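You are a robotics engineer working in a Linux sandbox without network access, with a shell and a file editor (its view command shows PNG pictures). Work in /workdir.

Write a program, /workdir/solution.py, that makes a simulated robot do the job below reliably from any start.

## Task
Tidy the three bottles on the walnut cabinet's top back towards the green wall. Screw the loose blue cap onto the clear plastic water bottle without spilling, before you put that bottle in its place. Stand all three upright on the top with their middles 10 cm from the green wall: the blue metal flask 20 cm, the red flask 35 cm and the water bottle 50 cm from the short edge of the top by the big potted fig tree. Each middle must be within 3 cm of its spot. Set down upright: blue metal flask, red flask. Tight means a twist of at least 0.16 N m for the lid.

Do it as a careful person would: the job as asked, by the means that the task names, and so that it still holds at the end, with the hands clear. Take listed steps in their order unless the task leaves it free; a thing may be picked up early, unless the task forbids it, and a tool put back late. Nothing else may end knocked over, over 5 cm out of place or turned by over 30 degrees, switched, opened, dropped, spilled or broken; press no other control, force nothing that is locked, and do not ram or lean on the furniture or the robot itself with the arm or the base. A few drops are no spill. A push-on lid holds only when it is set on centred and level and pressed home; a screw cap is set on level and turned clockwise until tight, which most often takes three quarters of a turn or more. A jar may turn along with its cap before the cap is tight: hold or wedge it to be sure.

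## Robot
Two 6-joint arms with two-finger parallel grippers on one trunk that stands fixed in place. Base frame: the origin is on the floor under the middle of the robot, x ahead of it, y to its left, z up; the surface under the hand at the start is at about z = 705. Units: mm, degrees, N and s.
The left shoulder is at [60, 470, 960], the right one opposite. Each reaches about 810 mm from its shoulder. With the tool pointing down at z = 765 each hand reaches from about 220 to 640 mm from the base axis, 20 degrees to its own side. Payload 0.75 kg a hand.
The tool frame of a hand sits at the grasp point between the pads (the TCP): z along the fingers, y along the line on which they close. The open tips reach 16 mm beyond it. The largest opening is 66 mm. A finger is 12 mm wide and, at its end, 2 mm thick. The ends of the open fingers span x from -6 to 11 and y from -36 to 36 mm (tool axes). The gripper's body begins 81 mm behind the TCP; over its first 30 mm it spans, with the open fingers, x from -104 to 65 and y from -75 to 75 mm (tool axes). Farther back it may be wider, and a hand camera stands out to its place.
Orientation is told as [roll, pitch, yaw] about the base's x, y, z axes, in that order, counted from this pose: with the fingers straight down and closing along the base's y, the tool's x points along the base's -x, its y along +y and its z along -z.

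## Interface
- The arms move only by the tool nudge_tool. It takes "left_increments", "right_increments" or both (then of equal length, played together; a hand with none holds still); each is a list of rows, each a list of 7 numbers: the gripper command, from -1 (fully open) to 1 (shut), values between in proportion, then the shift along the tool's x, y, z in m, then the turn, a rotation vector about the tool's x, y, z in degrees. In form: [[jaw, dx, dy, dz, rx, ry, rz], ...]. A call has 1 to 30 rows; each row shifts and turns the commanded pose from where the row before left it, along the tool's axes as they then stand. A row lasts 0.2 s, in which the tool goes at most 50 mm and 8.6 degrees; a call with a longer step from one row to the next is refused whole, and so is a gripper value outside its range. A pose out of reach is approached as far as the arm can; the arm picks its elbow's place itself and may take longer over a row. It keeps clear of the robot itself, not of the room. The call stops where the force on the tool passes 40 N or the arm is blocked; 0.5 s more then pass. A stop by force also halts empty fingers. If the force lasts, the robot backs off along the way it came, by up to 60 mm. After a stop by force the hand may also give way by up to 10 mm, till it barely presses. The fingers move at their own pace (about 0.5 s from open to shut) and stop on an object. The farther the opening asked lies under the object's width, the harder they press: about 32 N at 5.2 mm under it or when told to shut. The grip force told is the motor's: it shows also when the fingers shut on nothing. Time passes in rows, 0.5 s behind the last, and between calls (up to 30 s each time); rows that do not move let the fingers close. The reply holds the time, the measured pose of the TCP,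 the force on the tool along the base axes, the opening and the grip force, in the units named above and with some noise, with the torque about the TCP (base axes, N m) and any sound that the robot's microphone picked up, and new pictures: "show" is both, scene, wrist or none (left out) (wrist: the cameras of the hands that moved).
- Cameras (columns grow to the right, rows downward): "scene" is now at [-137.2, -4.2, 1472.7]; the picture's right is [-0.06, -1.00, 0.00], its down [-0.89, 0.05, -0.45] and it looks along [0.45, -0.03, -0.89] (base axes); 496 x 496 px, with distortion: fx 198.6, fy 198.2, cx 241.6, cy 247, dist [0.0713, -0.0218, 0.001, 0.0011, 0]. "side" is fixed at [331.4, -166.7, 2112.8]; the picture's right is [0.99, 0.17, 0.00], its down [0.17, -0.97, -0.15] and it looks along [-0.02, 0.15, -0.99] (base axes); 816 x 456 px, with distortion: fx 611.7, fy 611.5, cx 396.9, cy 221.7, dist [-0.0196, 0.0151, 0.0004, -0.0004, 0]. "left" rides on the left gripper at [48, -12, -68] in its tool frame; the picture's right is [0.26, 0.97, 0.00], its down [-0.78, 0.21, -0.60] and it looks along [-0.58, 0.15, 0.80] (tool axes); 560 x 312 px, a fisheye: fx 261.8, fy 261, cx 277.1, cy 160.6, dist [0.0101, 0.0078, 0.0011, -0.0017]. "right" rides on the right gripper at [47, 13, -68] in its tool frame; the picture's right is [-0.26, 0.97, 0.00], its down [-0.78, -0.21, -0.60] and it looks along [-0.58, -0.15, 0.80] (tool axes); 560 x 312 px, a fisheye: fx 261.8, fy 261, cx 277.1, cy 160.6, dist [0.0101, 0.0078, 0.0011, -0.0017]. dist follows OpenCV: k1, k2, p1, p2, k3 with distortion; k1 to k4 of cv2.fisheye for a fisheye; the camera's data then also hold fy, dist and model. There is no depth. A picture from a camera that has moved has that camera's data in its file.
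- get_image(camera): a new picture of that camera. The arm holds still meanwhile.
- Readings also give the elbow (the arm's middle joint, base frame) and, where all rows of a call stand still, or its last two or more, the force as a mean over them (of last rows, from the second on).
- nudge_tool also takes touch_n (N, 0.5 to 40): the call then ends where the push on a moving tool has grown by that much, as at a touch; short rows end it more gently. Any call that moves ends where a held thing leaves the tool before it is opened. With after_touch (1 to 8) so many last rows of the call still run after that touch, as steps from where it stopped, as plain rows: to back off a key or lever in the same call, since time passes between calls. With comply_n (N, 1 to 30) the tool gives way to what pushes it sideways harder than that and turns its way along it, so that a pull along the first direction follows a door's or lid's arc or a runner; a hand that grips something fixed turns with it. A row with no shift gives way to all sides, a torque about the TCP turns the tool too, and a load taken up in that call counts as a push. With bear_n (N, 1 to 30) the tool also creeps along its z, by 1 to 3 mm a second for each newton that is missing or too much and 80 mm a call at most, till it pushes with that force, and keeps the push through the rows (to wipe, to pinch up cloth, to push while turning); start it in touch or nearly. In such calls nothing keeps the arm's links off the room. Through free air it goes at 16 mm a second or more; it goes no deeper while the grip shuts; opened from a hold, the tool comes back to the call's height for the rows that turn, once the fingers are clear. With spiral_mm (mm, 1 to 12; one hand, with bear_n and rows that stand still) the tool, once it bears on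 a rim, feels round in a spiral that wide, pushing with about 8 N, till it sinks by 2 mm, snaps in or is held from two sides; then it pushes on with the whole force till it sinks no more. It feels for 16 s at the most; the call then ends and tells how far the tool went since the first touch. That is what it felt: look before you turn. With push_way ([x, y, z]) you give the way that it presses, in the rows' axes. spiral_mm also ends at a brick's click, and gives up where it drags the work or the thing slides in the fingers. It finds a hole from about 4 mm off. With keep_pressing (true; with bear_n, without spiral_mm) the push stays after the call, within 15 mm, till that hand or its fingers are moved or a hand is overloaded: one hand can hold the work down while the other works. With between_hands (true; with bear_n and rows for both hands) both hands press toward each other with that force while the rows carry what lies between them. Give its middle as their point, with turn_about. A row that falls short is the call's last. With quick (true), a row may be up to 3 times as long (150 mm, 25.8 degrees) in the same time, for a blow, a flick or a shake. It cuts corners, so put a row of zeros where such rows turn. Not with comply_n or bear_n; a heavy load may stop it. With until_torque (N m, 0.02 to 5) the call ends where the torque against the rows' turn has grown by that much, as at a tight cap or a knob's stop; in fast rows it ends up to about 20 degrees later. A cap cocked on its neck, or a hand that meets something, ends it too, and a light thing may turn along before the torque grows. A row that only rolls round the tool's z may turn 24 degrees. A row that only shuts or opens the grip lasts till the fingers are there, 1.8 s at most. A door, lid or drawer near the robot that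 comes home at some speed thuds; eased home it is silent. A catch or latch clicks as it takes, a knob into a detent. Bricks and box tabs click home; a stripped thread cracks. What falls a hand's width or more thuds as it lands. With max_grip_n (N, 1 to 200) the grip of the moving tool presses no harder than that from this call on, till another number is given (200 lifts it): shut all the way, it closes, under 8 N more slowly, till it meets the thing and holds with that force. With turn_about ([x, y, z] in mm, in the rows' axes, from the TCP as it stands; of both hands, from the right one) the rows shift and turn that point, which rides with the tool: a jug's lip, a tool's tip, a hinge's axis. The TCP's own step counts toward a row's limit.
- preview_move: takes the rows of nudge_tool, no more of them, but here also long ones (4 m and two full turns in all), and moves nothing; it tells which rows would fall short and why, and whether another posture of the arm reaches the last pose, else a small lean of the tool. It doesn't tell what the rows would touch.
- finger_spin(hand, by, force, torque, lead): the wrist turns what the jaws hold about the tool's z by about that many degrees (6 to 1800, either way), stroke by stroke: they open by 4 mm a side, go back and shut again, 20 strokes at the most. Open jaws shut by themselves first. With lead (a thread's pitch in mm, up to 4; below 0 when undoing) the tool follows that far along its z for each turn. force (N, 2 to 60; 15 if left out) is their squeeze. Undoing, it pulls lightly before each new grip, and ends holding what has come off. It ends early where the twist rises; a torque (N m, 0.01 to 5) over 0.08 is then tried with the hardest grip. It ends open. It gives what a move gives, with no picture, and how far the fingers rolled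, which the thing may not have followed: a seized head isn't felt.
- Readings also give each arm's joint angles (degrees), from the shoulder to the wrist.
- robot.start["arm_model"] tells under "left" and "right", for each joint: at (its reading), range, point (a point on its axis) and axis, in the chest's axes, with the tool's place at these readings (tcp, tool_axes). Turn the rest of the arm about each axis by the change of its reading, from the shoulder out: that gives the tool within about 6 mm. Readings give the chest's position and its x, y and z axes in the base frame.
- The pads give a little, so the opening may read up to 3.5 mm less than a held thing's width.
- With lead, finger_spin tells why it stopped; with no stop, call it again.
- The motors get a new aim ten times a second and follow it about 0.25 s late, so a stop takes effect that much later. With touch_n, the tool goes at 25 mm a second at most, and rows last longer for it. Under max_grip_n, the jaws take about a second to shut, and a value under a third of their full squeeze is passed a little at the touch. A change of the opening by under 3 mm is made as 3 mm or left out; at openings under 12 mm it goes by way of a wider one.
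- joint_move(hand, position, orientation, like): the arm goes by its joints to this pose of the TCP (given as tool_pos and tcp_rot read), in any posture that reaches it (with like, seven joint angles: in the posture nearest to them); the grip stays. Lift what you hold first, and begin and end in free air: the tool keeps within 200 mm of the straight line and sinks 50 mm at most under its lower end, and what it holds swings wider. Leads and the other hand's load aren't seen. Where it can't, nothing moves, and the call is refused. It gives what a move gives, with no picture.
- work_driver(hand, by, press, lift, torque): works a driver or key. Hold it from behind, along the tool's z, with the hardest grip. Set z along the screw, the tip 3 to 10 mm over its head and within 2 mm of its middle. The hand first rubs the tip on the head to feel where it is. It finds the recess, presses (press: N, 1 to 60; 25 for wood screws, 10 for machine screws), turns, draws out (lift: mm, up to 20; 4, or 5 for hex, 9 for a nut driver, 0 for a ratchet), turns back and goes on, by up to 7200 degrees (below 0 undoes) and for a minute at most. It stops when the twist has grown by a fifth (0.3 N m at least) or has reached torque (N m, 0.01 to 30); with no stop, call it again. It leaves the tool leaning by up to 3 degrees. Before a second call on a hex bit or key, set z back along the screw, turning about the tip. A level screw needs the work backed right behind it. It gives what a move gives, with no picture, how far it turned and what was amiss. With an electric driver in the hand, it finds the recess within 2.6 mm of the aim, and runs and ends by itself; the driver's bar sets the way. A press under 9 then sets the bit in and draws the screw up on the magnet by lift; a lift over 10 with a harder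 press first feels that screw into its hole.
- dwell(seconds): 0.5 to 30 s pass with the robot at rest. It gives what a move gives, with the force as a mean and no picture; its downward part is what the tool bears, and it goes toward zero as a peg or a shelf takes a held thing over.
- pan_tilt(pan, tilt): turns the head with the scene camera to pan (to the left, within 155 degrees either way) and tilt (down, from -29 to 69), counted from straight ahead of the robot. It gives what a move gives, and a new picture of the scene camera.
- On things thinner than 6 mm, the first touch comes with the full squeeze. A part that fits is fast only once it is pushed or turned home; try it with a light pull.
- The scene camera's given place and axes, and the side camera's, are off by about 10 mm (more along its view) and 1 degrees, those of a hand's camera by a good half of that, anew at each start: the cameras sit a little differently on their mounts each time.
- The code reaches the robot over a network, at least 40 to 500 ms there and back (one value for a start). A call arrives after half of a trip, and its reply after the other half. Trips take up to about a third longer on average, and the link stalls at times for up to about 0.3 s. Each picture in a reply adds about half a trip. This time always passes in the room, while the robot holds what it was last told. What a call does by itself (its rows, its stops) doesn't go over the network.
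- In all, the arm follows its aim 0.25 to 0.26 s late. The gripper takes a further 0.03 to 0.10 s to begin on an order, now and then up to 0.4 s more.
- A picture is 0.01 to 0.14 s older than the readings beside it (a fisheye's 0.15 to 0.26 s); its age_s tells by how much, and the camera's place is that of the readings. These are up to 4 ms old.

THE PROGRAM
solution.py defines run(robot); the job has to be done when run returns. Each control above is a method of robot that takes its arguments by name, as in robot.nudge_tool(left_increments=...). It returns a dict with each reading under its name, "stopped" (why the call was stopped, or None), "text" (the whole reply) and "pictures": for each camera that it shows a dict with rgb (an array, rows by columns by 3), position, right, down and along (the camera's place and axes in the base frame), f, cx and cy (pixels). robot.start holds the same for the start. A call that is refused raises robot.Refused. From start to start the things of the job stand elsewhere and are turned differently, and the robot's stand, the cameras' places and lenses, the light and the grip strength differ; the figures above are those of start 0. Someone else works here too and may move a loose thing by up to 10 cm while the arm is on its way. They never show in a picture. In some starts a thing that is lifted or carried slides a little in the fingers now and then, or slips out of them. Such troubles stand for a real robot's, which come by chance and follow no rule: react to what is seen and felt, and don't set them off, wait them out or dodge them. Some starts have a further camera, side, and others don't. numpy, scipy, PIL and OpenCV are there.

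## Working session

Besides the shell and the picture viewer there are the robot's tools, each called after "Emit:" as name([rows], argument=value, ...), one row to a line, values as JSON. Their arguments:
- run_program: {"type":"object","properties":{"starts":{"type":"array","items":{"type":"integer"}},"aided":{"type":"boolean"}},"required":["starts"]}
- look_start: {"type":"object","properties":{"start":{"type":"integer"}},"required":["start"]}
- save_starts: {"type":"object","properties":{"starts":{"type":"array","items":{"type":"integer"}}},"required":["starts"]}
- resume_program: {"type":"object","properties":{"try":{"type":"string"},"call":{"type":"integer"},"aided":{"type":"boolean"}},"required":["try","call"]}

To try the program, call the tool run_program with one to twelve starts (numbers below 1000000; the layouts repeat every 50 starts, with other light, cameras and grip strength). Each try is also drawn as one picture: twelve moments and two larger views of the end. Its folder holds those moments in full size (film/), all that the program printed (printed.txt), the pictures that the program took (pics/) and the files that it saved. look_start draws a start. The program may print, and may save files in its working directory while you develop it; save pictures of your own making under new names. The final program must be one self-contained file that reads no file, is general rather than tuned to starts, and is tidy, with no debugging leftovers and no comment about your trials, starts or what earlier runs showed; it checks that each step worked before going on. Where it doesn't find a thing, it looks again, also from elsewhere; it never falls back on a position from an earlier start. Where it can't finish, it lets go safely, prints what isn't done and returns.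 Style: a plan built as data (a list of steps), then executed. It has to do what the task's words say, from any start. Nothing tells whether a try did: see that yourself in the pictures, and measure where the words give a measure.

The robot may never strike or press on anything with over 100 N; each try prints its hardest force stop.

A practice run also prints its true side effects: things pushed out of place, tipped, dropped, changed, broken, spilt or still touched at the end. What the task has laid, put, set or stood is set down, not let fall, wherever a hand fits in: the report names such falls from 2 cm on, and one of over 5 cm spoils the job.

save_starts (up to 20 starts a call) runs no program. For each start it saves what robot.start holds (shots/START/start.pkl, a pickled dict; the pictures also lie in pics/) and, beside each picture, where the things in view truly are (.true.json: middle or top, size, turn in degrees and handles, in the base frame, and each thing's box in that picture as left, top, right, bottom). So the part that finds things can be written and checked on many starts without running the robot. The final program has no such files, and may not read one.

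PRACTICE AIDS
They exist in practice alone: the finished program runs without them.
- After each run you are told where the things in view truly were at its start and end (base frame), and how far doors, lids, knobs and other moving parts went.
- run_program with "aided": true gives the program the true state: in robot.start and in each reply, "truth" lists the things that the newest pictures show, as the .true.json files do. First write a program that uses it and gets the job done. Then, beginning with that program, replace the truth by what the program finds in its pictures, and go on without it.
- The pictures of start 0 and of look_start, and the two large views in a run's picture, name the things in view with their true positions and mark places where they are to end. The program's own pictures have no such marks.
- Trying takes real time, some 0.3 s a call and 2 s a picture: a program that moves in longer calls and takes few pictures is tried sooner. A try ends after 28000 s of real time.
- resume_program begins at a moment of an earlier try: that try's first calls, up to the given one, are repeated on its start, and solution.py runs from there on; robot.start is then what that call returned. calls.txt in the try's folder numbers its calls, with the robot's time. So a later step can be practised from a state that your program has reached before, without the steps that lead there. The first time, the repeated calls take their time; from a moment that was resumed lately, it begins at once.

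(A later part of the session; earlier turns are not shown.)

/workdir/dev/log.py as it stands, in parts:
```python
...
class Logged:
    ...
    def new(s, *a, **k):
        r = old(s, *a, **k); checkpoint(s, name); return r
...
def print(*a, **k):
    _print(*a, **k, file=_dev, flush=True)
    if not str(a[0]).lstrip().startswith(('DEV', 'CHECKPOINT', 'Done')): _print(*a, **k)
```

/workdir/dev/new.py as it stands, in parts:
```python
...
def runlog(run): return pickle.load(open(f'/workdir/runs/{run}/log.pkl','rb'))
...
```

```bash
cd /workdir && cat src/70_job.py src/75_carry.py
```

```text
# ---------------------------------------------------------------- moving about and looking

REST_POSES = {"left": ((240, 430, 1090), (-60, 80, 0)), "right": ((240, -430, 1090), (60, 80, 0))}
LOOKOUTS = [("right", (300, -230, 1020), (20, 100, 0)), ("left", (300, 200, 1020), (-20, 100, 0)),
            ("right", (330, -60, 1020), (50, 95, 0)), ("left", (330, 30, 1020), (-50, 95, 0)),
            ("right", (330, -300, 1020), (-30, 100, 0))]


class Workplace:
    """Both arms and what is known about the room."""

    def __init__(self, robot):
        self.robot = robot
        self.left, self.right = self.arms = [Arm(robot, side) for side in ("left", "right")]
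        self.room = None
        self.loose = [BLUE, RED, BOTTLE, CAP]       # what stands on the top by itself
        self.head = None        # correction of the head camera's given place
        self.doubted = {}       # where things stood when a glance seemed to show them moved
        self.missed = []        # thing, arm and tool axes of the grips that failed

    def other(self, arm):
        return self.right if arm is self.left else self.left

    def gap(self, arm, q, but=(), opening=None, room=None):
        """Least clearance of an arm at sets of joint angles, to the room and the other arm."""
        middles, radii = arm_hull(arm.links, q, opening or arm.opening)
        idle, idle_radii = (room or self.room).hand or self.other(arm).hull()
        to_idle = cdist(middles.reshape(-1, 3), idle) - np.maximum(idle_radii, 10)
        to_idle = (to_idle.min(1).reshape(middles.shape[:-1]) - radii).min(-1)
        return np.minimum((room or self.room).clearance(middles, radii, but), to_idle)

    def rest_q(self, arm):
        tcp, angles = REST_POSES[arm.side]
        return arm.links.solve(np.array(tcp, float), aim(*angles), 1)

    def travel(self, arm, goal):
        """Take an arm through free air to joint angles, by the shortest of some ways that keeps clear."""
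        start, rest = arm.q, self.rest_q(arm)
        needed = min(25.0, *(self.gap(arm, np.array([start, goal])) - 4))
        raised = np.array([0, -1.0, 0, 0, 0, 0])
        detours = [[], [rest]]
        if start[4] * goal[4] < 0:      # the wrist bends over to its other side only in the arm's plane
            detours = [[np.array([waist, -15, 115, 0, np.copysign(14, q[4]), 0]) + arm.offsets for q in (start, goal)]
                       for waist in (min(start, goal, key=lambda q: q[4])[0], rest[0])]
        for vias, lift in product(detours, (0, 6, 12, 20)):
            path = np.array([start, start + lift * raised, *vias, goal + lift * raised, goal])
            if self.gap(arm, np.linspace(path[:-1], path[1:], 16)).min() >= needed:
                arm.follow(path[1:], trust=0)
                if np.abs(arm.q - goal).max() > 8:
                    raise Trouble(f"the {arm.side} arm did not get where it was sent")
                return
        raise Trouble(f"there is no free way for the {arm.side} arm")

    def rest(self, arm):
        if np.abs(arm.q - self.rest_q(arm)).max() > 4:
            self.travel(arm, self.rest_q(arm))

    def head_view(self):
        view = View(self.robot.get_image(camera="scene")["pictures"]["scene"]).nudged(self.head)
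        view.cover(block((-100, PLATE_FRONT), (-550, 550), (PLATE_TOP, PLATE_TOP), (2, 2, 1))[[0, 1, 3, 2]], 1)
        for arm in self.arms:
            view.cover_balls(*arm.hull())
        return view

    def find_room(self):
        """Draw the arms back and find the wall and the short edge with the head camera."""
        for arm in self.arms:
            arm.grip(Arm.FULL_OPENING)
            arm.follow(self.rest_q(arm), trust=0)
        for pan, tilt in ((0, 48), (15, 55), (-10, 40)):
            view = View(self.robot.pan_tilt(pan=pan, tilt=tilt)["pictures"]["scene"])
            self.room = rough_room(view)
            if self.room:
                return view
        raise Trouble("the wall and the top's short edge were not found")

    def find_mount(self, arm):
        """Find where the hand camera sits, from the fingers in front of the wall."""
        inward = -1 if arm is self.left else 1
        for distance, heading, pitch in ((240, 30, 50), (210, 45, 40), (260, 20, 35)):
            tcp = at((self.room.corner[0] - distance, -inward * 150), 1100)
            self.travel(arm, arm.reach(tcp, aim(inward * heading, pitch)))
            fitted = fit_mount(arm.picture(), arm.opening)
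            if fitted:
                arm.mount = fitted[0].eye, fitted[0].axes
                return fitted[1]
        raise Trouble(f"the {arm.side} fingers were not found in their camera")

    def calibrate(self):
        """Learn where the hands and the cameras truly are, relative to the wall and the top."""
        head_view = self.find_room()
        sightings, covariances = [], {}
        for arm in self.arms:
            covariances[arm] = self.find_mount(arm)
            for tcp, angles in SIGHTING_POSES[arm.side]:
                q = arm.reach(tcp, aim(*angles))
                if self.gap(arm, q) > 25:
                    self.travel(arm, q)
                    sightings.append((arm, arm.read_q, room_borders(arm.view())))
            self.rest(arm)
        self.room, good = calibrate(self.arms, sightings, covariances, self.room)
        print('DEV', self.room.corner, self.room.yaw, good.values(), [a.offsets for a in self.arms])
        if min(good.get(arm, 0) for arm in self.arms) < 8:
            raise Trouble("the hand cameras did not see enough of the room's edges")
        self.head = place_by_edges(head_view, self.room)

    def survey(self):
        """With the arms at rest, find the things on the top; look from elsewhere while any shows poorly."""
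        for arm in self.arms:
            self.rest(arm)
        views, known = [self.head_view(), self.left.view(), self.right.view()], self.room.things
        for side, tcp, angles in LOOKOUTS + [(None, None, None)]:
            found = {name: search(views, name, self.room) for name in self.loose}
            print('DEV survey', {name: (foot[:2].round().tolist(), round(float(score), 2)) for name, (foot, score) in found.items()})
            scores = {name: 0.0 if any(apart(foot, other) < 35 and better > score for other, better in found.values())
                      else score for name, (foot, score) in found.items()}
            self.room.things = {name: known[name] if name in known and apart(known[name], foot) < 12 else foot[:2]
                                for name, (foot, _) in found.items() if scores[name] > 0.5}
            worst = min(scores, key=scores.get)
            if scores[worst] > 0.8 or not side:
                break
            arm = getattr(self, side)
            self.travel(arm, arm.reach(tcp, aim(*angles)))
            views.append(arm.view())
            self.rest(arm)
        if worst not in self.room.things:
            raise Trouble(f"the {worst} was not found")

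    def glance(self, arm):
        """Make sure that nothing that stands free has been moved since the last survey."""
        views = [self.head_view(), arm.view()]
        for name, xy in self.room.things.items():
            if name == BOTTLE and self.left.shut:
                continue
            here = best_place(views, name, around(self.room.foot(xy), 12, 3), 6)[1]
            foot, there = best_place(views, name, around(self.room.foot(xy), 112, 4), 6)
            print('DEV glance', name, round(here, 2), round(there, 2), round(apart(foot, xy)), end='; ')
            moved = here < -0.15 or (there > max(here, 0.2) + 0.25 and apart(foot, xy) > 18)
            if moved and not (name in self.doubted and apart(self.doubted[name], xy) < 12):
                self.doubted[name] = xy
                raise Trouble(f"the {name} is not where it was")

    def sight(self, arm, name, shape, foot):
        """The exact foot of a thing close in front of the hand."""
        exact = measure(arm.view(), shape, foot, 24)
        print('DEV sight #%d' % len(self.robot.log), name, exact)
        if exact is None:
            raise Trouble(f"the {name} is not in front of the {arm.side} hand")
        self.room.things[name] = exact[:2]
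        return exact


# ---------------------------------------------------------------- picking up, carrying and setting down

LIFT = 15.0                     # things are carried this high above the top
LEG = 26.0                      # and this far between checks of the grip
LEAST_GAP = 8.0                 # between a hand that takes a thing and all else
SAFE_Z = TABLE_Z + 262.0        # from this height of the TCP on, the fingers are above everything
SAFE_Z_FROM_THE_SIDE = TABLE_Z + 310.0      # the same for a level hand, whose camera hangs below it


@dataclass
class Grasp:
    """How a thing is taken."""
    shape: str          # the outline by which it is measured
    height: float       # of the point on its axis that is gripped
    contact: tuple      # that point in the tool's axes
    overshoot: float    # how much farther forward the fingers come down, where their gap is wider
    standoff: float     # distance from which it is measured
    opening: float
    width: float        # the opening when it is held
    weight: float
    pitches: tuple

    def tcp(self, foot, axes):
        tcp = foot + self.height * UP - axes @ self.contact
        lowest = (tcp + axes @ [9, 0, 16])[..., 2]
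        return at(tcp, tcp[..., 2] + np.maximum(foot[..., 2] + 2.5 - lowest, 0))

    def poses(self, foot, axes):
        """The TCP on the way in: clear above, measuring and gripping."""
        tcp = self.tcp(foot, axes)
        look = tcp - self.standoff * axes[..., 2]
        return at(look, np.maximum(look[..., 2], SAFE_Z)), look, tcp


GRASPS = {name: Grasp(name, 177, (7.5, 0, -5), 11, 100, 66, 63, 5.0, (58, 50, 44)) for name in FLASKS}
GRASPS[RING] = Grasp(RING, 202, (0, 0, 8), 0, 55, 52, 27, 3.5, (90, 75, 62, 50))
GRASPS[CAPPED] = Grasp(CAPPED, 209, (0, 0, 9), 0, 55, 52, 30, 3.5, (90, 75, 62, 50))
GRASPS[CAP] = Grasp(CAP, 9, (0, 0, 10), 0, 55, 46, 30, 0.0, (90, 75, 62))


@dataclass
class Carry:
    """A planned move of a thing: its foot and the tool's axes along the way."""
    arm: Arm
    name: str
    grasp: Grasp
    feet: np.ndarray
    axes: np.ndarray


@dataclass
class Hold:
    """A thing in a hand: its foot in the tool's axes, and the state of the hand when it was taken."""
    name: str
    foot: np.ndarray
    tcp: np.ndarray
    axes: np.ndarray
    lead: np.ndarray
    opening: float
    rim: float = 0.0


class Handler(Workplace):
    """Moves things about on the top."""

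    def grasp_of(self, name):
        if name == BOTTLE:
            return GRASPS[RING if CAP in self.loose else CAPPED]
        return GRASPS[name]

    def best_heading(self, arm, name, xy, pitch, room=None):
        """The heading with which to take or leave a thing at xy, its merit and its clearance."""
        grasp, foot = self.grasp_of(name), self.room.foot(xy)
        swing = np.arange(-160.0, 161, 8) if pitch > 60 else np.arange(-64.0, 65, 8)
        headings = bearing(foot - arm.links.shoulder) + swing
        axes = aim(headings, pitch)
        q = arm.links.solve(np.array(grasp.poses(foot, axes)), axes, 1)
        usable = arm.links.within(q).all(0) & (np.abs(q[..., 3]) < 80).all(0)
        if not usable.any():
            return None, -np.inf, -np.inf
        gaps = self.gap(arm, q[:, usable], [name], grasp.opening, room).min(0)
        merits = np.minimum(gaps, 35) - np.abs(swing[usable]) * (0.03 if pitch == 90 else 0.12)
        for tried in (tried for *who, tried in self.missed if who == [name, arm]):
            merits -= 0.6 * np.maximum(25 - np.linalg.norm(turn_vector(tried.T @ axes[usable]), axis=1), 0)
        merits[gaps <= LEAST_GAP] -= 100
        return headings[usable][merits.argmax()], merits.max(), gaps[merits.argmax()]

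    def routes(self, name, start, end):
        """Some ways across the top that keep a carried thing off the others, the best first."""
        vias = np.vstack([(start + end) / 2, self.room.spots(20)])
        ways = np.concatenate([np.linspace(start, vias, 12, endpoint=False), np.linspace(vias, end, 13)]).swapaxes(0, 1)
        room = self.room.elbow_room(name, ways)
        spare = np.minimum(room - np.minimum(room[:, :1], room[:, -1:]).clip(max=25), 0).min(1)
        shortfall = np.minimum(room - 40, 0).mean(1)
        cost = apart(start, vias) + apart(vias, end) - 4 * shortfall
        best = [ways[k] for k in np.argsort(cost) if spare[k] > -3][:60:3]
        return [evenly(way, 3 * apart(way[:-1], way[1:]) / LEG) for way in best]

    def plan_carry(self, name, end):
        """The best way to move a thing to a place, or None."""
        if self.room.elbow_room(name, end) < 15:
            return None
        grasp, start, options = self.grasp_of(name), self.room.things[name], []
        for arm, pitch in product(self.arms, grasp.pitches):
            (first, *at_start), (last, *at_end) = (self.best_heading(arm, name, xy, pitch) for xy in (start, end))
            merit, gap = np.minimum(at_start, at_end)
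            if gap > LEAST_GAP:
                stretch = max(apart(xy, arm.links.shoulder) for xy in (start, end))
                options.append((merit - 3 * grasp.pitches.index(pitch) - stretch / 25, gap, arm, pitch, first, last))
        ways = self.routes(name, start, end) if options else []
        for (_, gap, arm, pitch, first, last), way in product(sorted(options, key=lambda o: -o[0]), ways):
            radial = bearing(at(way, 0) - arm.links.shoulder)
            axes = aim(radial + np.linspace(first - radial[0], last - radial[-1], len(way)), pitch)
            feet = self.room.foot(way)
            q = arm.links.solve(grasp.tcp(feet, axes) + LIFT * UP, axes, 1)
            if arm.links.within(q, 4).all() and self.gap(arm, q, [name], grasp.width).min() > min(gap, 15) - 2:
                print('DEV plan', name, arm.side, 'pitch', pitch, 'headings', round(first), round(last), 'gap', round(gap), 'via', way[len(way) // 2], 'to', end)
                return Carry(arm, name, grasp, feet, axes)
        return None

    def pick(self, arm, name, axes):
        """Grip a thing where it stands."""
        grasp, foot = self.grasp_of(name), self.room.foot(self.room.things[name])
        arm.grip(grasp.opening)
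        self.travel(arm, arm.reach(grasp.poses(foot, axes)[0], axes))
        self.glance(arm)
        self.missed.append((name, arm, axes))
        arm.glide(grasp.poses(foot, axes)[1], axes, 25)
        foot = self.sight(arm, name, grasp.shape, foot)
        forward = grasp.overshoot * unit(axes[:, 2] * [1, 1, 0])
        for _ in range(3):
            hover = at(grasp.tcp(foot, axes) + forward, foot[2] + HEIGHT[name] + 30)
            arm.glide(hover + 8 * UP, axes, within=2.5)
            arm.glide(hover, axes, 5, within=1.2)
            before, foot = foot, self.sight(arm, name, grasp.shape, foot)
            if apart(before, foot) < 3:
                break
        else:
            raise Trouble(f"the {name} does not keep its place")
        foot = (before + foot) / 2
        tcp = grasp.tcp(foot, axes)
        if not (arm.descend(tcp + forward + 1.5 * grasp.overshoot * UP, axes, 10, 6) and arm.descend(tcp, axes, 10, 6)):
            raise Trouble(f"the fingers did not get round the {name}")
        arm.grip(0)
        print('DEV grip', arm.opening, arm.tcp - tcp)
        arm.hold = Hold(name, arm.axes.T @ (foot - arm.tcp), arm.tcp, axes, arm.lead.copy(), arm.opening)
        if not self.still_holds(arm):
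            raise Trouble(f"the {arm.side} hand missed the {name}")
        self.missed.pop()
        if name in FLASKS:
            arm.hold.rim = self.rim_in_place(arm)

    def still_holds(self, arm):
        return arm.hold is not None and abs(arm.opening - self.grasp_of(arm.hold.name).width) < 5

    def rim_in_place(self, arm):
        """What shows just under a held flask's rim, from 1 (its own colour) to -1 (the wall)."""
        name, view = arm.hold.name, arm.view()
        mark = outline(("near", name, RADIUS[name], HEIGHT[name] - 12), arm.held_foot, view.eye)[:10]
        shown = np.nan_to_num(sample(view.colours[name].astype(np.float32) - view.wall, view.project(mark))).mean()
        print('DEV mark #%d' % (len(self.robot.log) - 1), round(float(shown), 1), end='; ')
        return shown

    def check_hold(self, arm):
        """Make sure that the thing is still in the hand and, if it is a flask, has not slid down."""
        hold = arm.hold
        if not self.still_holds(arm):
            raise Trouble(f"the {hold.name} is not in the {arm.side} hand")
        if hold.name in FLASKS and (arm.opening > hold.opening + 1.2 or self.rim_in_place(arm) < hold.rim - 0.75):
            raise Trouble(f"the {hold.name} has slid in the {arm.side} hand")

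    def set_down(self, arm):
        """Lower what the hand holds until the top bears it; False if it does not meet the top."""
        axes, tcp, height, landed = arm.axes, arm.tcp, arm.hold.tcp[2], False
        self.room.things[arm.hold.name] = arm.held_foot[:2]
        step = np.clip(4 * arm.softness(), 2, 5)
        for depth in np.arange(height + 3 - step, height - 30, -step):
            before = arm.tcp[2]
            arm.follow(arm.line(at(tcp, depth), axes), 4, trust=0)
            print('DEV   set', round(depth - height, 1), arm.tcp - at(tcp, height), arm.reading('force'))
            held_up = before - arm.tcp[2] < 0.4 * step and arm.tcp[2] - depth > 1.3 * step
            landed = held_up or arm.reading("force")[2] > 8
            if landed:
                break
        arm.load = 0.0
        arm.relax()
        return landed

    def let_go(self, arm):
        """Open the fingers and rise clear of the things."""
        if arm.hold:
            arm.lead = arm.hold.lead
        opening = self.grasp_of(arm.hold.name).opening if arm.hold else Arm.FULL_OPENING
        if arm.shut:
            arm.grip(opening)
        arm.hold, arm.load = None, 0.0
        tcp, axes = arm.tcp, arm.axes
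        clear = SAFE_Z - 10 if axes[2, 2] < -0.5 else SAFE_Z_FROM_THE_SIDE
        if tcp[2] < clear - 5:
            arm.glide(tcp + 25 * UP, axes, 8)
            arm.glide(at(tcp, max(clear, tcp[2] + 35)), axes, 20)

    def move(self, carry):
        """Carry a thing just above the top to its new place and set it down there."""
        arm, name = carry.arm, carry.name
        self.pick(arm, name, carry.axes[0])
        fade = np.linspace(1, 0, len(carry.feet))[:, None]
        feet = at(carry.feet + fade * (arm.held_foot - carry.feet[0]), arm.held_foot[2] + LIFT)
        tcps = feet - carry.axes @ arm.hold.foot
        arm.load = carry.grasp.weight
        arm.glide(tcps[0], carry.axes[0], 5, within=4)
        print('DEV lifted', arm.tcp - tcps[0], arm.opening)
        for leg in np.array_split(np.arange(1, len(feet)), (len(feet) + 1) // 3):
            self.check_hold(arm)
            arm.follow(arm.reach(tcps[leg], carry.axes[leg]), 12)
            print('DEV leg', arm.tcp - tcps[leg[-1]], arm.opening, arm.reading('force'))
        arm.glide(tcps[-1], carry.axes[-1], 5, within=2.5)
        self.check_hold(arm)
        if not self.set_down(arm):
            raise Trouble(f"the {name} did not meet the top")
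        self.let_go(arm)
        self.doubted.clear()
```

```bash
cd /workdir && cat src/10_head.py src/20_geom.py src/30_space.py && cat dev/log.py dev/full.py dev/new.py; cat /tmp/cq.py
```

```text
"""Cap the water bottle and stand it and the two flasks in a row by the green wall.

Lengths are in mm and angles in degrees, in the robot's base frame.
"""
from dataclasses import dataclass, field, replace
from itertools import product

import cv2
import numpy as np
from scipy import ndimage
from scipy.spatial.distance import cdist
from scipy.spatial.transform import Rotation

TABLE_Z = 705.0
TABLE_DEPTH = 380.0
FROM_WALL = 100.0
FROM_EDGE = {"blue flask": 200.0, "red flask": 350.0, "water bottle": 500.0}
BLUE, RED, BOTTLE, CAP = "blue flask", "red flask", "water bottle", "cap"
FLASKS = (BLUE, RED)
RADIUS = {BLUE: 33.0, RED: 33.0, BOTTLE: 32.0, CAP: 16.0}
HEIGHT = {BLUE: 221.0, RED: 221.0, BOTTLE: 218.0, CAP: 13.0}
PLATE_FRONT, PLATE_TOP = 190.0, 833.0      # the robot's own base plate
UP = np.array([0.0, 0.0, 1.0])


class Trouble(Exception):
    """A step did not work."""


# ---------------------------------------------------------------- geometry

def unit(v):
    v = np.asarray(v, float)
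    return v / (np.linalg.norm(v, axis=-1, keepdims=True) + 1e-12)


def turn(vector):
    """Rotation matrix of a rotation vector."""
    return cv2.Rodrigues(np.radians(np.asarray(vector, float)))[0]


def turn_vector(matrix):
    return Rotation.from_matrix(matrix).as_rotvec(degrees=True)


def about(axis, angle):
    """Rotation matrices about the y (1) or z (2) axis, for an array of angles."""
    angle = np.radians(angle)
    i, j = (axis + 1) % 3, (axis + 2) % 3
    matrix = np.zeros(np.shape(angle) + (3, 3))
    matrix[..., axis, axis] = 1
    matrix[..., i, i] = matrix[..., j, j] = np.cos(angle)
    matrix[..., j, i], matrix[..., i, j] = np.sin(angle), -np.sin(angle)
    return matrix


def aim(heading, pitch, roll=0.0):
    """Tool axes with the fingers along a heading, pitched down; at roll 0 the camera is underneath."""
    return about(2, heading) @ about(1, 90.0 + np.asarray(pitch)) @ about(2, roll)


def level(heading):
    return about(2, heading)[..., 0]


def bearing(v):
    return np.degrees(np.arctan2(v[..., 1], v[..., 0]))


def at(xy, z):
    xy = np.asarray(xy, float)[..., :2]
    return np.concatenate([xy, np.broadcast_to(z, xy.shape[:-1])[..., None]], -1)


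def apart(a, b):
    return np.linalg.norm(np.asarray(a)[..., :2] - np.asarray(b)[..., :2], axis=-1)


def wrap(angle):
    return (np.asarray(angle) + 180.0) % 360.0 - 180.0


def evenly(points, lengths):
    """Evenly spaced points, at most 1 apart, on a path whose stretches have the given lengths."""
    run = np.r_[0, np.cumsum(lengths + 1e-6)]
    marks = np.linspace(0, run[-1], int(run[-1]) + 2)
    return np.stack([np.interp(marks, run, column) for column in points.T], 1)


def fit(residuals, x, plain, scale=1.0, rounds=12):
    """Gauss-Newton fit. The first `plain` residuals count in full, outliers among the rest hardly."""
    x = np.array(x, float)
    for _ in range(rounds):
        r = residuals(x)
        jacobian = np.stack([(residuals(x + step) - r) / 1e-3 for step in 1e-3 * np.eye(len(x))], 1)
        width = max(scale, 1.5 * np.median(np.abs(r[plain:]))) if len(r) > plain else scale
        weight = 1 / (1 + (r / width) ** 2)
        weight[:plain] = 1
        normal = jacobian.T @ (jacobian * weight[:, None])
        step = np.linalg.solve(normal, jacobian.T @ (weight * r))
        x -= step
        if np.abs(step).max() < 0.005:
            break
    return x, residuals(x)[plain:], np.linalg.inv(normal)


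class Links:
    """Kinematics of one arm: waist, shoulder, elbow and a roll-pitch-roll wrist."""

    JOINTS = [0, 1, 3, 4, 5, 6]

    def __init__(self, start, side):
        model = start["arm_model"][side]
        points = np.array(model["point"])[self.JOINTS] + start["chest position"]
        tcp = np.array(model["tcp"]) + start["chest position"]
        self.limits = np.array(model["range"], float)[self.JOINTS]
        self.sense = np.sign(model["axis"][0][2])
        self.shoulder = points[1]
        upper = points[2] - points[1]
        self.upper = np.linalg.norm(upper)
        self.fore = np.linalg.norm(points[4] - points[2])
        self.hand = np.linalg.norm(tcp - points[4])
        self.crank = np.degrees(np.arccos(upper[2] / self.upper))
        outward = upper @ level(self.sense * model["at"][0])
        self.crank = np.copysign(self.crank, outward) - model["at"][1]

    def joints(self, q):
        """Elbow, wrist, TCP and tool axes for joint angles (any number of sets)."""
        q = np.moveaxis(np.asarray(q, float), -1, 0)
        waist = about(2, self.sense * q[0])
        elbow = self.shoulder + self.upper * (waist @ about(1, q[1] + self.crank))[..., 2]
        forearm = waist @ about(1, q[1] + q[2])
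        wrist = elbow + self.fore * forearm[..., 2]
        axes = forearm @ about(2, self.sense * q[3]) @ about(1, q[4]) @ about(2, self.sense * q[5])
        return elbow, wrist, wrist + self.hand * axes[..., 2], axes

    def pose(self, q):
        return self.joints(q)[2:]

    def solve(self, tcp, axes, bend):
        """Joint angles for tool poses, with the wrist bent down (1) or up (-1); nan out of reach."""
        reach = tcp - self.hand * axes[..., 2] - self.shoulder
        span = np.linalg.norm(reach, axis=-1)
        slope = np.degrees(np.arccos(reach[..., 2] / span))
        with np.errstate(invalid="ignore"):
            rise, fall = (np.degrees(np.arccos((a * a + span * span - b * b) / (2 * a * span)))
                          for a, b in ((self.upper, self.fore), (self.fore, self.upper)))
        m = np.swapaxes(about(2, bearing(reach)) @ about(1, slope + fall), -1, -2) @ axes
        angles = [self.sense * bearing(reach), slope - rise - self.crank, rise + fall + self.crank,
                  self.sense * bearing(bend * m[..., 2]),
                  bend * np.degrees(np.arccos(np.clip(m[..., 2, 2], -1, 1))),
                  self.sense * bearing(bend * m[..., 2, :] * [-1, 1, 0])]
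        return np.stack(np.broadcast_arrays(*angles), -1)

    def within(self, q, margin=6.0):
        """Whether joint angles keep clear of the stops, of a stretched elbow and of a straight wrist."""
        inside = ((q > self.limits[:, 0] + margin) & (q < self.limits[:, 1] - margin)).all(-1)
        return inside & (q[..., 2] > self.crank + 40 + margin) & (np.abs(q[..., 4]) > 2 * margin)


# ---------------------------------------------------------------- free space

def block(x, y, z, counts):
    grid = np.meshgrid(*(np.linspace(*span, n) for span, n in zip((x, y, z), counts)))
    return np.stack(grid, -1).reshape(-1, 3)


HAND_BODY = np.vstack([block((-32, 30), (-75, 75), (-125, -81), (3, 7, 2)),
                       block((45, 65), (-28, 28), (-110, -55), (2, 3, 3)),
                       block((-104, -50), (-25, 25), (-135, -81), (3, 3, 2))])


def finger_hull(opening):
    sections = [(16, -2, 9, 3), (-5, -9, 13, 12), (-28, -17, 18, 20), (-55, -26, 24, 31)]
    return np.array([(x, side * (opening / 2 + y), z) for z, back, front, thick in sections
                     for x in (back, front) for y in (0, thick) for side in (-1, 1)])


def arm_hull(links, q, opening):
    """Balls (middles and radii) that stand for the hand and the forearm."""
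    elbow, wrist, tcp, axes = links.joints(q)
    hand = np.vstack([HAND_BODY, finger_hull(opening)])
    spine = [wrist + share * (tcp - wrist) for share in (0.0, 0.15, 0.3)]
    spine += [wrist + share * (elbow - wrist) for share in np.linspace(0.125, 1, 8)]
    middles = np.concatenate([tcp[..., None, :] + hand @ np.swapaxes(axes, -1, -2), np.stack(spine, -2)], -2)
    return middles, np.r_[np.zeros(len(hand)), np.full(3, 42.0), np.full(8, 36.0)]


@dataclass
class Room:
    """The corner where the wall meets the top's short edge, and where the things stand."""
    corner: np.ndarray
    yaw: float = 0.0
    things: dict = field(default_factory=dict)
    hand: tuple = ()        # the balls of a hand that is planned to be there

    def place(self, from_wall, from_edge):
        return (self.corner - from_wall * level(self.yaw) - from_edge * level(self.yaw + 90))[..., :2]

    def from_wall(self, points):
        return (self.corner[:2] - np.asarray(points)[..., :2]) @ level(self.yaw)[:2]

    def from_edge(self, points):
        return (self.corner[:2] - np.asarray(points)[..., :2]) @ level(self.yaw + 90)[:2]

    def goal(self, name):
        return self.place(FROM_WALL, FROM_EDGE[name])

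    def foot(self, xy):
        return at(xy, self.corner[2])

    def having(self, name, xy):
        return replace(self, things={**self.things, name: np.asarray(xy, float)[:2]})

    def spots(self, step):
        """A grid of places on the top."""
        from_wall, from_edge = np.meshgrid(np.arange(60, TABLE_DEPTH - 50, step), np.arange(70, 760, step))
        return self.place(from_wall.reshape(-1, 1), from_edge.reshape(-1, 1))

    def clearance(self, middles, radii, but=()):
        """Least gap between sets of balls and the wall, the robot's plate and the things."""
        x, z = middles[..., 0], middles[..., 2]
        gaps = [self.from_wall(middles), np.hypot(np.maximum(x - PLATE_FRONT, 0), np.maximum(z - PLATE_TOP, 0))]
        for name, xy in self.things.items():
            if name not in but:
                out, over = apart(middles, xy) - RADIUS[name], z - TABLE_Z - HEIGHT[name]
                gaps.append(np.hypot(np.maximum(out, 0), np.maximum(over, 0)) + np.minimum(np.maximum(out, over), 0))
        return (np.min(gaps, 0) - radii).min(-1)

    def elbow_room(self, name, xy):
        """Least gap that a thing standing at xy has to the other things, the wall and the front edge."""
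        gaps = [self.from_wall(xy), TABLE_DEPTH - self.from_wall(xy), np.asarray(xy)[..., 0] - PLATE_FRONT]
        gaps += [apart(xy, place) - RADIUS[other] for other, place in self.things.items() if other != name]
        return np.min(gaps, 0) - RADIUS[name]


import pickle, time, os, sys, copy, traceback
np.set_printoptions(precision=1, suppress=True, linewidth=200)
class Logged:
    def __init__(s, robot): s._r = robot; s.start = robot.start; s.Refused = robot.Refused; s.log = [('start', {}, dict(robot.start))]; s.states = {}
    def __getattr__(s, name):
        def call(**k):
            r = getattr(s._r, name)(**k); s.log.append((name, k, dict(r))); return r
        return call
    def save(s): pickle.dump(s.log, open('log.pkl', 'wb')); pickle.dump(s.states, open('states.pkl', 'wb'))
def extra(r): return [l for l in r['text'].split('\n') if not l.startswith(('left_', 'right_', 'chest', 'head', 't:')) and 'joints allow' not in l]
def checkpoint(w, tag):
    d = {k: v for k, v in w.__dict__.items() if k not in ('robot', 'left', 'right', 'arms', 'room', 'missed')}
    S = dict(w=d, room=(w.room.corner, w.room.yaw, w.room.things), arms=[{k: (v.__dict__ if isinstance(v, Hold) else v) for k, v in a.__dict__.items() if k not in ('robot', 'links', 'reply')} for a in w.arms])
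    n = len(w.robot.log) - 1; w.robot.states[n] = copy.deepcopy(S); print('\nCHECKPOINT', n, tag, 't', w.robot.log[-1][2].get('t'))
def restore(cls, robot, run, n):
    L = pickle.load(open(f'/workdir/runs/{run}/log.pkl', 'rb')); robot.log = L[:n + 1]; robot.start = L[0][2]; w = cls(robot)
    if os.path.exists(f'/workdir/runs/{run}/states.pkl'): S = pickle.load(open(f'/workdir/runs/{run}/states.pkl', 'rb'))[n]
    else:
        O = pickle.load(open(f'/workdir/runs/{run}/state.pkl', 'rb')); assert O['n'] - 1 == n, O['n']
        S = dict(w=dict(head=O['head']), room=(*O['room'], O['things']), arms=[dict(zip(('offsets', 'mount', 'command', 'lead', 'jaw'), a)) for a in O['arms']])
    w.__dict__.update(S['w']); w.room = Room(*S['room']); last = [r for _, _, r in robot.log if 'left_tool_pos' in r][-1]
    for a, d in zip(w.arms, S['arms']): a.__dict__.update(d); a.hold = a.hold and Hold(**a.hold); a.note({k: v for k, v in last.items() if k != 'pictures'})
    return w
def truths(w, *names):
    r = w.robot.get_image(camera='scene')
    return [(t['name'], t['centre'], t['yaw'], t['tilt']) for t in r.get('truth', []) if t['name'] in (names or ('lid', 'water bottle', 'vacuum flask'))]
def _wrap(cls, name):
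    old = getattr(cls, name)
    def new(s, *a, **k):
        r = old(s, *a, **k); checkpoint(s, name); return r
    setattr(cls, name, new)
_wrap(Workplace, 'survey')
_wrap(Capper, 'take_hold'); _wrap(Capper, 'fetch_cap'); _wrap(Capper, 'seat_cap'); _wrap(Capper, 'screw_cap')
def resume(job, first):
    for number, (title, action, *arguments) in list(enumerate(PLAN))[first:]:
        if not job.carry_out(action, arguments): print('Not done', title); return
        print('Done', title)
_print = print; _dev = open('dev.txt', 'w')
def print(*a, **k):
    _print(*a, **k, file=_dev, flush=True)
    if not str(a[0]).lstrip().startswith(('DEV', 'CHECKPOINT', 'Done')): _print(*a, **k)
_run = run
def run(robot):
    robot = Logged(robot)
    try: _run(robot)
    finally: robot.save(); print('END t', [r for _, _, r in robot.log if 't' in r][-1]['t'], 'calls', len(robot.log))
exec(open('/workdir/dev/lib.py').read())
for f in sorted(glob.glob('/workdir/src/[1-8]*.py')): exec(compile(open(f).read(),f,'exec'))
LAY=pickle.load(open('/workdir/dev/layouts.pkl','rb')); LAY[31].update(wx=600,ey=400)
def tool_view(r,h,pic=None):
    v=View(pic or r['pictures'][h]); p,R=pose(r,h); return v.placed(R.T@(v.eye-p),R.T@v.axes)
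class Fake:
    def __init__(s,start): s.start=start
def runlog(run): return pickle.load(open(f'/workdir/runs/{run}/log.pkl','rb'))
def survey(run):
    L=runlog(run); S=pickle.load(open(f'/workdir/runs/{run}/state.pkl','rb')); w=Workplace(Fake(L[0][2])); w.room=Room(*S['room']); w.head=S['head']
    class R:
        def get_image(s,camera): return L[-3][2]
    w.robot=R(); V=[w.head_view()]
    for a,sa,l in zip(w.arms,S['arms'],L[-2:]): a.offsets,a.mount=sa[:2]; a.note(l[2]); V.append(a.view())
    return w,V
def show(v,curves=(),pts=(),scale=1.,crop=None):
    im=(255*(np.clip(v.image,0,255)/255.)**.7); im[~v.free]=im[~v.free]*.6+[60,0,0]; im=cv2.resize(im.astype(np.uint8),None,fx=scale,fy=scale,interpolation=cv2.INTER_CUBIC)
    for U,c in [(v.project(P),(255,255,0)) for P in curves]+[(U,(255,0,255)) for U in pts]:
        for u in (np.asarray(U).reshape(-1,2)+.5)*scale-.5:
            x,y=np.round(u).astype(int)
            if 0<=x<im.shape[1] and 0<=y<im.shape[0]: im[max(y-(scale>1.5),0):y+1,max(x-(scale>1.5),0):x+1]=c
    if crop: im=im[int(crop[1]*scale):int(crop[3]*scale),int(crop[0]*scale):int(crop[2]*scale)]
    return im
def sheet(ims,cols,out='/tmp/m.png'):
    h=max(i.shape[0] for i in ims); w=max(i.shape[1] for i in ims); W=np.zeros((h*((len(ims)+cols-1)//cols),w*cols,3),np.uint8)
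    for k,i in enumerate(ims): W[k//cols*h:k//cols*h+i.shape[0],k%cols*w:k%cols*w+i.shape[1]]=i
    Image.fromarray(W).save(out)
KEY={BLUE:'blue',RED:'red',BOTTLE:'bottle',CAP:'cap'}
def masks(v,scale=1.,crop=None):
    im=np.zeros(v.image.shape); im[v.wall]=(0,70,40); im[v.wood]=(70,50,20)
    for k,c in (('black',(255,255,0)),('clear',(200,200,200)),('ring',(0,255,255)),(BLUE,(60,110,170)),(RED,(255,0,0)),(CAP,(0,0,255))): im[v.colours[k]]=c
    im[~v.free]*=.5; im=cv2.resize(im.astype(np.uint8),None,fx=scale,fy=scale,interpolation=cv2.INTER_NEAREST)
    return im[int(crop[1]*scale):int(crop[3]*scale),int(crop[0]*scale):int(crop[2]*scale)] if crop else im
def armview(run,n,h,ck=None):
    L=run if isinstance(run,list) else runlog(run)
    S=ck or pickle.load(open(f'/workdir/runs/{run}/states.pkl','rb')); S=S[max(S)] if 'arms' not in S else S
    a=Arm(Fake(L[0][2]),h); d=S['arms'][h=='right']; a.offsets,a.mount=d['offsets'],d['mount']; a.note(L[n][2]); a.send=lambda *x,**k: None; return a,a.view()
def crop_at(v,P,curves=(),pts=(),half=70,scale=3.):
    u=v.project(P); x=int(np.clip(u[0]-half,0,560-2*half)); y=int(np.clip(u[1]-half,0,312-2*half)); return show(v,curves,pts,scale,(x,y,x+2*half,y+2*half))
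exec(open('/workdir/dev/new.py').read())
import io,contextlib
np.set_printoptions(precision=1,suppress=True,linewidth=250)
def mk(d):
    v=object.__new__(View); v.__dict__.update(d); return v
for r,hf,htcp,corner,out in pickle.load(open('/tmp/caps.pkl','rb')):
    s=''
    for n,d,tcp,axes in out[:3]:
        v=mk(d); f=tcp+axes@hf
        g,fit_=fit_outline(v,CAP,f,f,1.0)
        s+=' | %s %d/%d'%(axes.T@(g-tcp),fit_.sum(),len(fit_))
    print(r[-11:],hf,'tcp-top %.1f'%(htcp[2]-corner[2]),s)
```

```bash
cd /workdir && python3 /tmp/cq.py; cat /tmp/seat.py
```

```text
029_start1 [ 1.8 -0.  20. ] tcp-top 18.3  | [ 1.2 -0.9 18.4] 62/62 | [ 1.1 -1.  18.6] 58/60
029_start2 [ 0.3  0.4 20.3] tcp-top 17.6  | [ 0.2 -0.9 18.8] 63/63 | [ 0.  -1.1 19.2] 57/58 | [ 1.9 -0.1 16.9] 33/51
029_start4 [ 0.3 -0.9 21.2] tcp-top 19.6  | [-1.  -1.1 19.3] 56/58 | [-0.1 -0.4 21.2] 25/30
029_start5 [-0.5 -1.3 20.2] tcp-top 19.6  | [-2.4 -0.8 18.7] 62/66 | [ 1.2  0.  16.1] 14/31 | [-0.3  2.  20.2] 30/33
029_start6 [ 0.3 -0.7 20. ] tcp-top 16.1  | [-0.6 -1.2 19.4] 57/61 | [-0.4 -0.7 18.9] 48/53
029_start7 [ 0.6 -1.4 20.7] tcp-top 16.5  | [-0.3 -0.9 19.2] 63/63 | [-0.3 -0.8 19.3] 59/62
030_start10 [ 0.8  0.2 20.2] tcp-top 16.8  | [-0.2 -0.7 18.6] 59/59 | [ 2.4  0.5 15.8] 37/55
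030_start11 [-0.4 -1.  20.1] tcp-top 17.0  | [-0.7 -1.  19.3] 60/60 | [-0.6 -0.8 19.2] 48/54
030_start12 [-1.6  0.9 20.3] tcp-top 18.1  | [-2.3 -0.7 19. ] 68/69 | [-3.6 -0.6 19.8] 62/63
030_start13 [-0.2 -0.4 20.3] tcp-top 18.7  | [-1.4 -1.4 20. ] 54/58 | [-1.  -1.1 19.7] 37/43
030_start8 [ 1.  -0.8 19.8] tcp-top 18.3  | [ 0.4 -0.6 18.7] 65/66 | [ 0.3 -0.5 18.8] 62/64
030_start9 [ 0.5 -1.9 20. ] tcp-top 17.8  | [-0.3 -0.8 19.5] 66/66 | [-0.4 -0.7 19.5] 56/60 | [-0.3 -0.6 19.2] 58/61
032_start14 [ 0.5 -0.1 19.4] tcp-top 16.2  | [-0.  -0.6 19. ] 65/65 | [-0.2 -0.7 19.1] 60/61
032_start17 [ 0.3 -0.9 21. ] tcp-top 19.8  | [-0.6 -1.2 19.3] 55/63 | [-0.7 -1.1 19.8] 56/57 | [-1.2 -1.3 20.3] 49/52
032_start18 [ 1.   0.4 20.1] tcp-top 18.8  | [ 0.7 -0.7 18.6] 60/60 | [ 0.6 -0.7 18.9] 58/60
032_start19 [-0.4 -0.7 20.4] tcp-top 19.2  | [ 0.7 -0.8 18.3] 59/59 | [ 0.4 -1.  19. ] 52/53
032_start20 [-1.1  0.  19.7] tcp-top 17.4  | [-0.8 -0.7 17.9] 60/61 | [-1.1 -0.9 18.3] 56/57
032_start21 [-0.2 -0.  20.1] tcp-top 16.7  | [-0.2 -0.5 18.4] 63/67 | [-0.3 -0.6 18.4] 59/61
032_start22 [ 0.1  0.7 19.9] tcp-top 17.8  | [-0.6 -0.6 17.5] 62/65 | [ 1.   1.  18.9] 19/29 | [-0.2  0.2 19.2] 33/38
033_start15 [-1.5 -1.  20.5] tcp-top 19.1  | [-1.3 -0.9 19. ] 56/61 | [-1.5 -1.2 19.7] 58/60
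033_start23 [-0.2 -0.1 19.5] tcp-top 18.3  | [-0.6 -0.6 18.3] 64/66 | [-0.9 -0.7 18.6] 59/60
033_start25 [-0.4 -0.3 19.7] tcp-top 17.9  | [-0.9 -0.4 18.7] 66/66 | [-1.  -0.4 18.7] 60/62
033_start26 [-0.1 -1.9 20.3] tcp-top 19.0  | [-0.5 -0.8 19.1] 59/61 | [-0.5 -0.8 19. ] 55/55
033_start27 [-1.1 -1.2 19.7] tcp-top 18.4  | [-0.9 -0.9 19.3] 64/64 | [-1.1 -1.  19.5] 56/57
033_start28 [ 0.8 -1.1 19.7] tcp-top 17.7  | [-0.1 -0.8 18.2] 62/64 | [-0.  -0.6 18.1] 41/45
033_start29 [ 1.2  0.2 19.4] tcp-top 16.5  | [ 0.6 -0.6 17.9] 65/66 | [ 0.5 -0.6 17.9] 53/55
033_start30 [ 1.6  0.  20.1] tcp-top 17.5  | [ 0.7 -0.7 18.6] 63/64 | [ 3.   0.7 17.9] 28/37
034_start31 [-0.7 -0.6 20. ] tcp-top 18.2  | [-0.9 -0.6 18.9] 64/68 | [-0.9 -0.4 18.8] 62/63
034_start32 [ 0.2 -0.3 19.9] tcp-top 18.3  | [-0.1 -0.5 19. ] 63/67 | [ 0.  -0.3 18.8] 59/60
034_start33 [ 0.7 -1.3 20.1] tcp-top 17.5  | [ 0.6 -0.6 18.7] 63/63 | [ 0.5 -0.5 18.7] 64/65 | [ 0.3 -0.7 18.8] 53/58
034_start34 [ 0.  -0.7 19.4] tcp-top 17.1  | [-0.4 -0.7 18.6] 58/61 | [-0.5 -0.8 18.6] 57/58
35_start119 [ 1.6 -0.7 20.2] tcp-top 18.9  | [ 1.  -0.9 19.3] 58/58 | [ 0.6 -0.7 20. ] 55/57
35_start204 [-0.1 -1.4 19.8] tcp-top 18.4  | [-0.  -0.8 18.4] 58/60 | [-0.3 -0.8 18.7] 53/55
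035_start35 [ 0.1 -0.4 20.3] tcp-top 18.0  | [ 0.8 -0.8 18.2] 60/60 | [ 0.8 -1.  18.5] 49/56
035_start36 [ 0.4 -0.  19.9] tcp-top 16.9  | [-1.2 -0.4 18.8] 66/66 | [ 2.   0.1 15.4] 31/49
35_start360 [-1.  -0.9 20.3] tcp-top 16.6  | [-1.2 -0.7 18.7] 65/65 | [-1.5 -0.9 19.1] 58/60
035_start37 [-0.4 -1.3 20. ] tcp-top 17.8  | [-0.5 -0.6 18.6] 64/69 | [-1.  -1.  19.6] 56/59
035_start38 [-0.2 -0.7 20.1] tcp-top 18.1  | [-0.9 -0.8 18.6] 62/62 | [-0.9 -0.6 18.7] 58/59
035_start39 [-1.2  0.4 20.6] tcp-top 17.3  | [-1.2 -0.9 18.8] 61/63 | [-2.  -1.6 20.2] 49/54
35_start414 [-0.8  0.4 19.3] tcp-top 15.6  | [-0.7 -0.5 17.9] 57/59 | [-1.2 -0.7 18.6] 61/61
35_start572 [ 0.7  0.2 19.5] tcp-top 17.1  | [ 0.4 -0.5 18.3] 65/66 | [ 0.1 -0.7 18.7] 57/59
import re,glob,os,numpy as np
np.set_printoptions(precision=1,suppress=True,linewidth=250)
def arr(s): return np.array(s.split(),float)
for run in sorted(glob.glob('/workdir/runs/029*')+glob.glob('/workdir/runs/03[02-9]*')):
    T=open(run+('/dev.txt' if os.path.exists(run+'/dev.txt') else '/printed.txt')).read()
    for blk in T.split('DEV far')[1:]:
        m=re.match(r' #\d+ \[(.*?)\] \[(.*?)\]',blk)
        if not m: continue
        hold,foot=arr(m[1]),arr(m[2])
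        seen=[arr(x)[2] for x in re.findall(r'DEV hover #\d+ \[(.*?)\]',blk)]
        pk=[(arr(a),arr(b)) for a,b in re.findall(r'DEV   peck \[(.*?)\] \[(.*?)\]',blk)]
        tw=[arr(x) for x in re.findall(r'DEV twist.*?\[(.*?)\]',blk)]
        fz=[float(x) for x in re.findall(r'DEV twist.*?Fz (\S+)',blk)]
        z=np.array([t[2] for t in tw])-foot[2]
        print(run[-9:].lstrip('_'),hold,round(foot[2],1),'|',' '.join('%.1f/%.1f(%d)'%(a[0][2],b[0][2],b[1][2]) for a,b in zip(pk[::2],pk[1::2]))[:90],'| z',z[[0,2,5,9,13,17]] if len(z)>17 else z,'end',z[-1].round(1) if len(z) else None,'Fz',np.mean(fz[:10]).round(1))
```

```bash
cd /workdir && python3 - <<'E'
exec(open('/workdir/dev/new.py').read())
L=runlog('035_start36')
m=L[0][2]['arm_model']['right']; print(m['range']); print(m['at'])
import re,glob
for run in sorted(glob.glob('runs/03[02-9]*')+glob.glob('runs/029*')):
    try: T=open(run+'/dev.txt').read()
    except: T=open(run+'/printed.txt').read()
    q=[float(x) for x in re.findall(r'DEV twist q6 (\S+)',T)]
    s=re.findall(r'DEV screwed (.*)',T)
    if q: print(run[-12:],q[0],max(q),len(q),s)
E
sed -n 1,200p dev/rep.py
```

```text
[[-175.0, 175.0], [-104.0, 70.0], [0.0, 0.0], [2.0, 178.0], [-175.0, 175.0], [-105.0, 126.0], [-175.0, 175.0]]
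[52.57, 20.12, 0.0, 69.55, 0.02, 91.15, 52.48]
s/029_start1 -135.0 128.2 22 ['280.0 0.4082677775986018 20']
s/029_start2 -135.3 123.3 23 ['275.0 0.4556977146130937 20']
s/029_start4 -135.0 123.3 21 ['275.0 0.4330943315462834 35']
s/029_start5 -135.0 122.8 25 ['275.0 0.610481554989986 25']
s/029_start6 -134.7 123.1 23 ['275.0 0.45270887480669736 35']
s/029_start7 -135.2 123.0 21 ['275.0 0.45251925994392633 20']
/030_start10 -134.6 129.0 24 ['280.0 0.4356566478885702 30']
/030_start11 -135.5 122.5 23 ['275.0 0.6016270794575125 35']
/030_start12 -136.5 169.3 40 ['475.0 0.4961489888189229 20']
/030_start13 -135.0 165.0 44 ['595.0 0.47420827606040505 30']
s/030_start8 -135.2 123.3 27 ['275.0 0.4750562485642742 35']
s/030_start9 -135.7 127.8 22 ['280.0 0.4203054172848233 35']
/032_start14 -135.4 122.6 25 ['275.0 0.49799459653303735 35']
/032_start17 -135.4 123.2 25 ['275.0 0.4837098044671129 40']
/032_start18 -134.6 122.9 21 ['275.0 0.5446429761780714 30']
/032_start19 -135.6 122.6 23 ['275.0 0.4264868261904179 35']
/032_start20 -135.1 123.0 21 ['275.0 0.5304468339531282 15']
/032_start21 -135.8 122.3 21 ['275.0 0.483855683499086 35']
/032_start22 -135.3 122.6 25 ['275.0 0.6010423465932059 20']
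/033_start15 -136.1 142.3 25 ['295.0 0.5200154265136749 40']
/033_start23 -135.3 123.1 21 ['275.0 0.4603504638203203 30']
/033_start25 -135.7 127.5 22 ['280.0 0.481412379237772 25']
/033_start26 -134.9 128.2 22 ['280.0 0.443712095836194 40']
/033_start27 -135.4 123.3 21 ['275.0 0.42996704342508435 20']
/033_start28 -136.1 122.1 23 ['275.0 0.527024633274393 20']
/033_start29 -135.5 127.3 24 ['280.0 0.5259461670548868 25']
/033_start30 -135.5 113.1 21 ['265.0 0.3906188085756958 20']
/034_start31 -135.4 127.6 22 ['280.0 0.6032790978810998 20']
/034_start32 -135.2 122.7 27 ['275.0 0.574016524381145 35']
/034_start33 -136.2 121.8 25 ['275.0 0.5753345305870692 25']
/034_start34 -135.8 122.6 25 ['275.0 0.41463619245345074 35']
035_start119 -134.4 164.3 28 ['335.0 0.5644697552787339 35']
035_start204 -135.1 127.9 22 ['280.0 0.5339273436486128 25']
/035_start35 -136.3 169.0 46 []
/035_start36 -135.5 123.1 23 ['275.0 0.5035015090379567 25']
035_start360 -135.7 137.8 22 ['290.0 0.42209331813283146 20']
/035_start37 -135.2 158.1 34 ['310.0 0.511942105458577 25']
/035_start38 -135.8 122.5 23 ['275.0 0.5517425144925783 35']
/035_start39 -135.8 122.5 21 ['275.0 0.5629527718162989 30']
035_start414 -135.6 123.4 21 ['275.0 0.38946792925587653 30']
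035_start572 -136.0 127.5 26 ['280.0 0.408651471442835 35']
import sys,re,glob,os
for run in sorted(sum((glob.glob('/workdir/runs/'+p+'*') for p in sys.argv[1:]),[])):
    T=open(run+('/dev.txt' if os.path.exists(run+'/dev.txt') else '/printed.txt')).read(); print('==',run.split('/')[-1],re.findall(r'END.*',T), 'pecks',T.count('DEV hover'), re.findall(r'screwed (\S+) (\S{4})',T), 'moves',T.count('DEV lifted'))
    for l in T.splitlines():
        if 'Trouble' in l: print('  ',l[l.index('Trouble'):][:170])
        elif l.startswith(('DEV trouble','Not done')): print('  ',l[:170])
```

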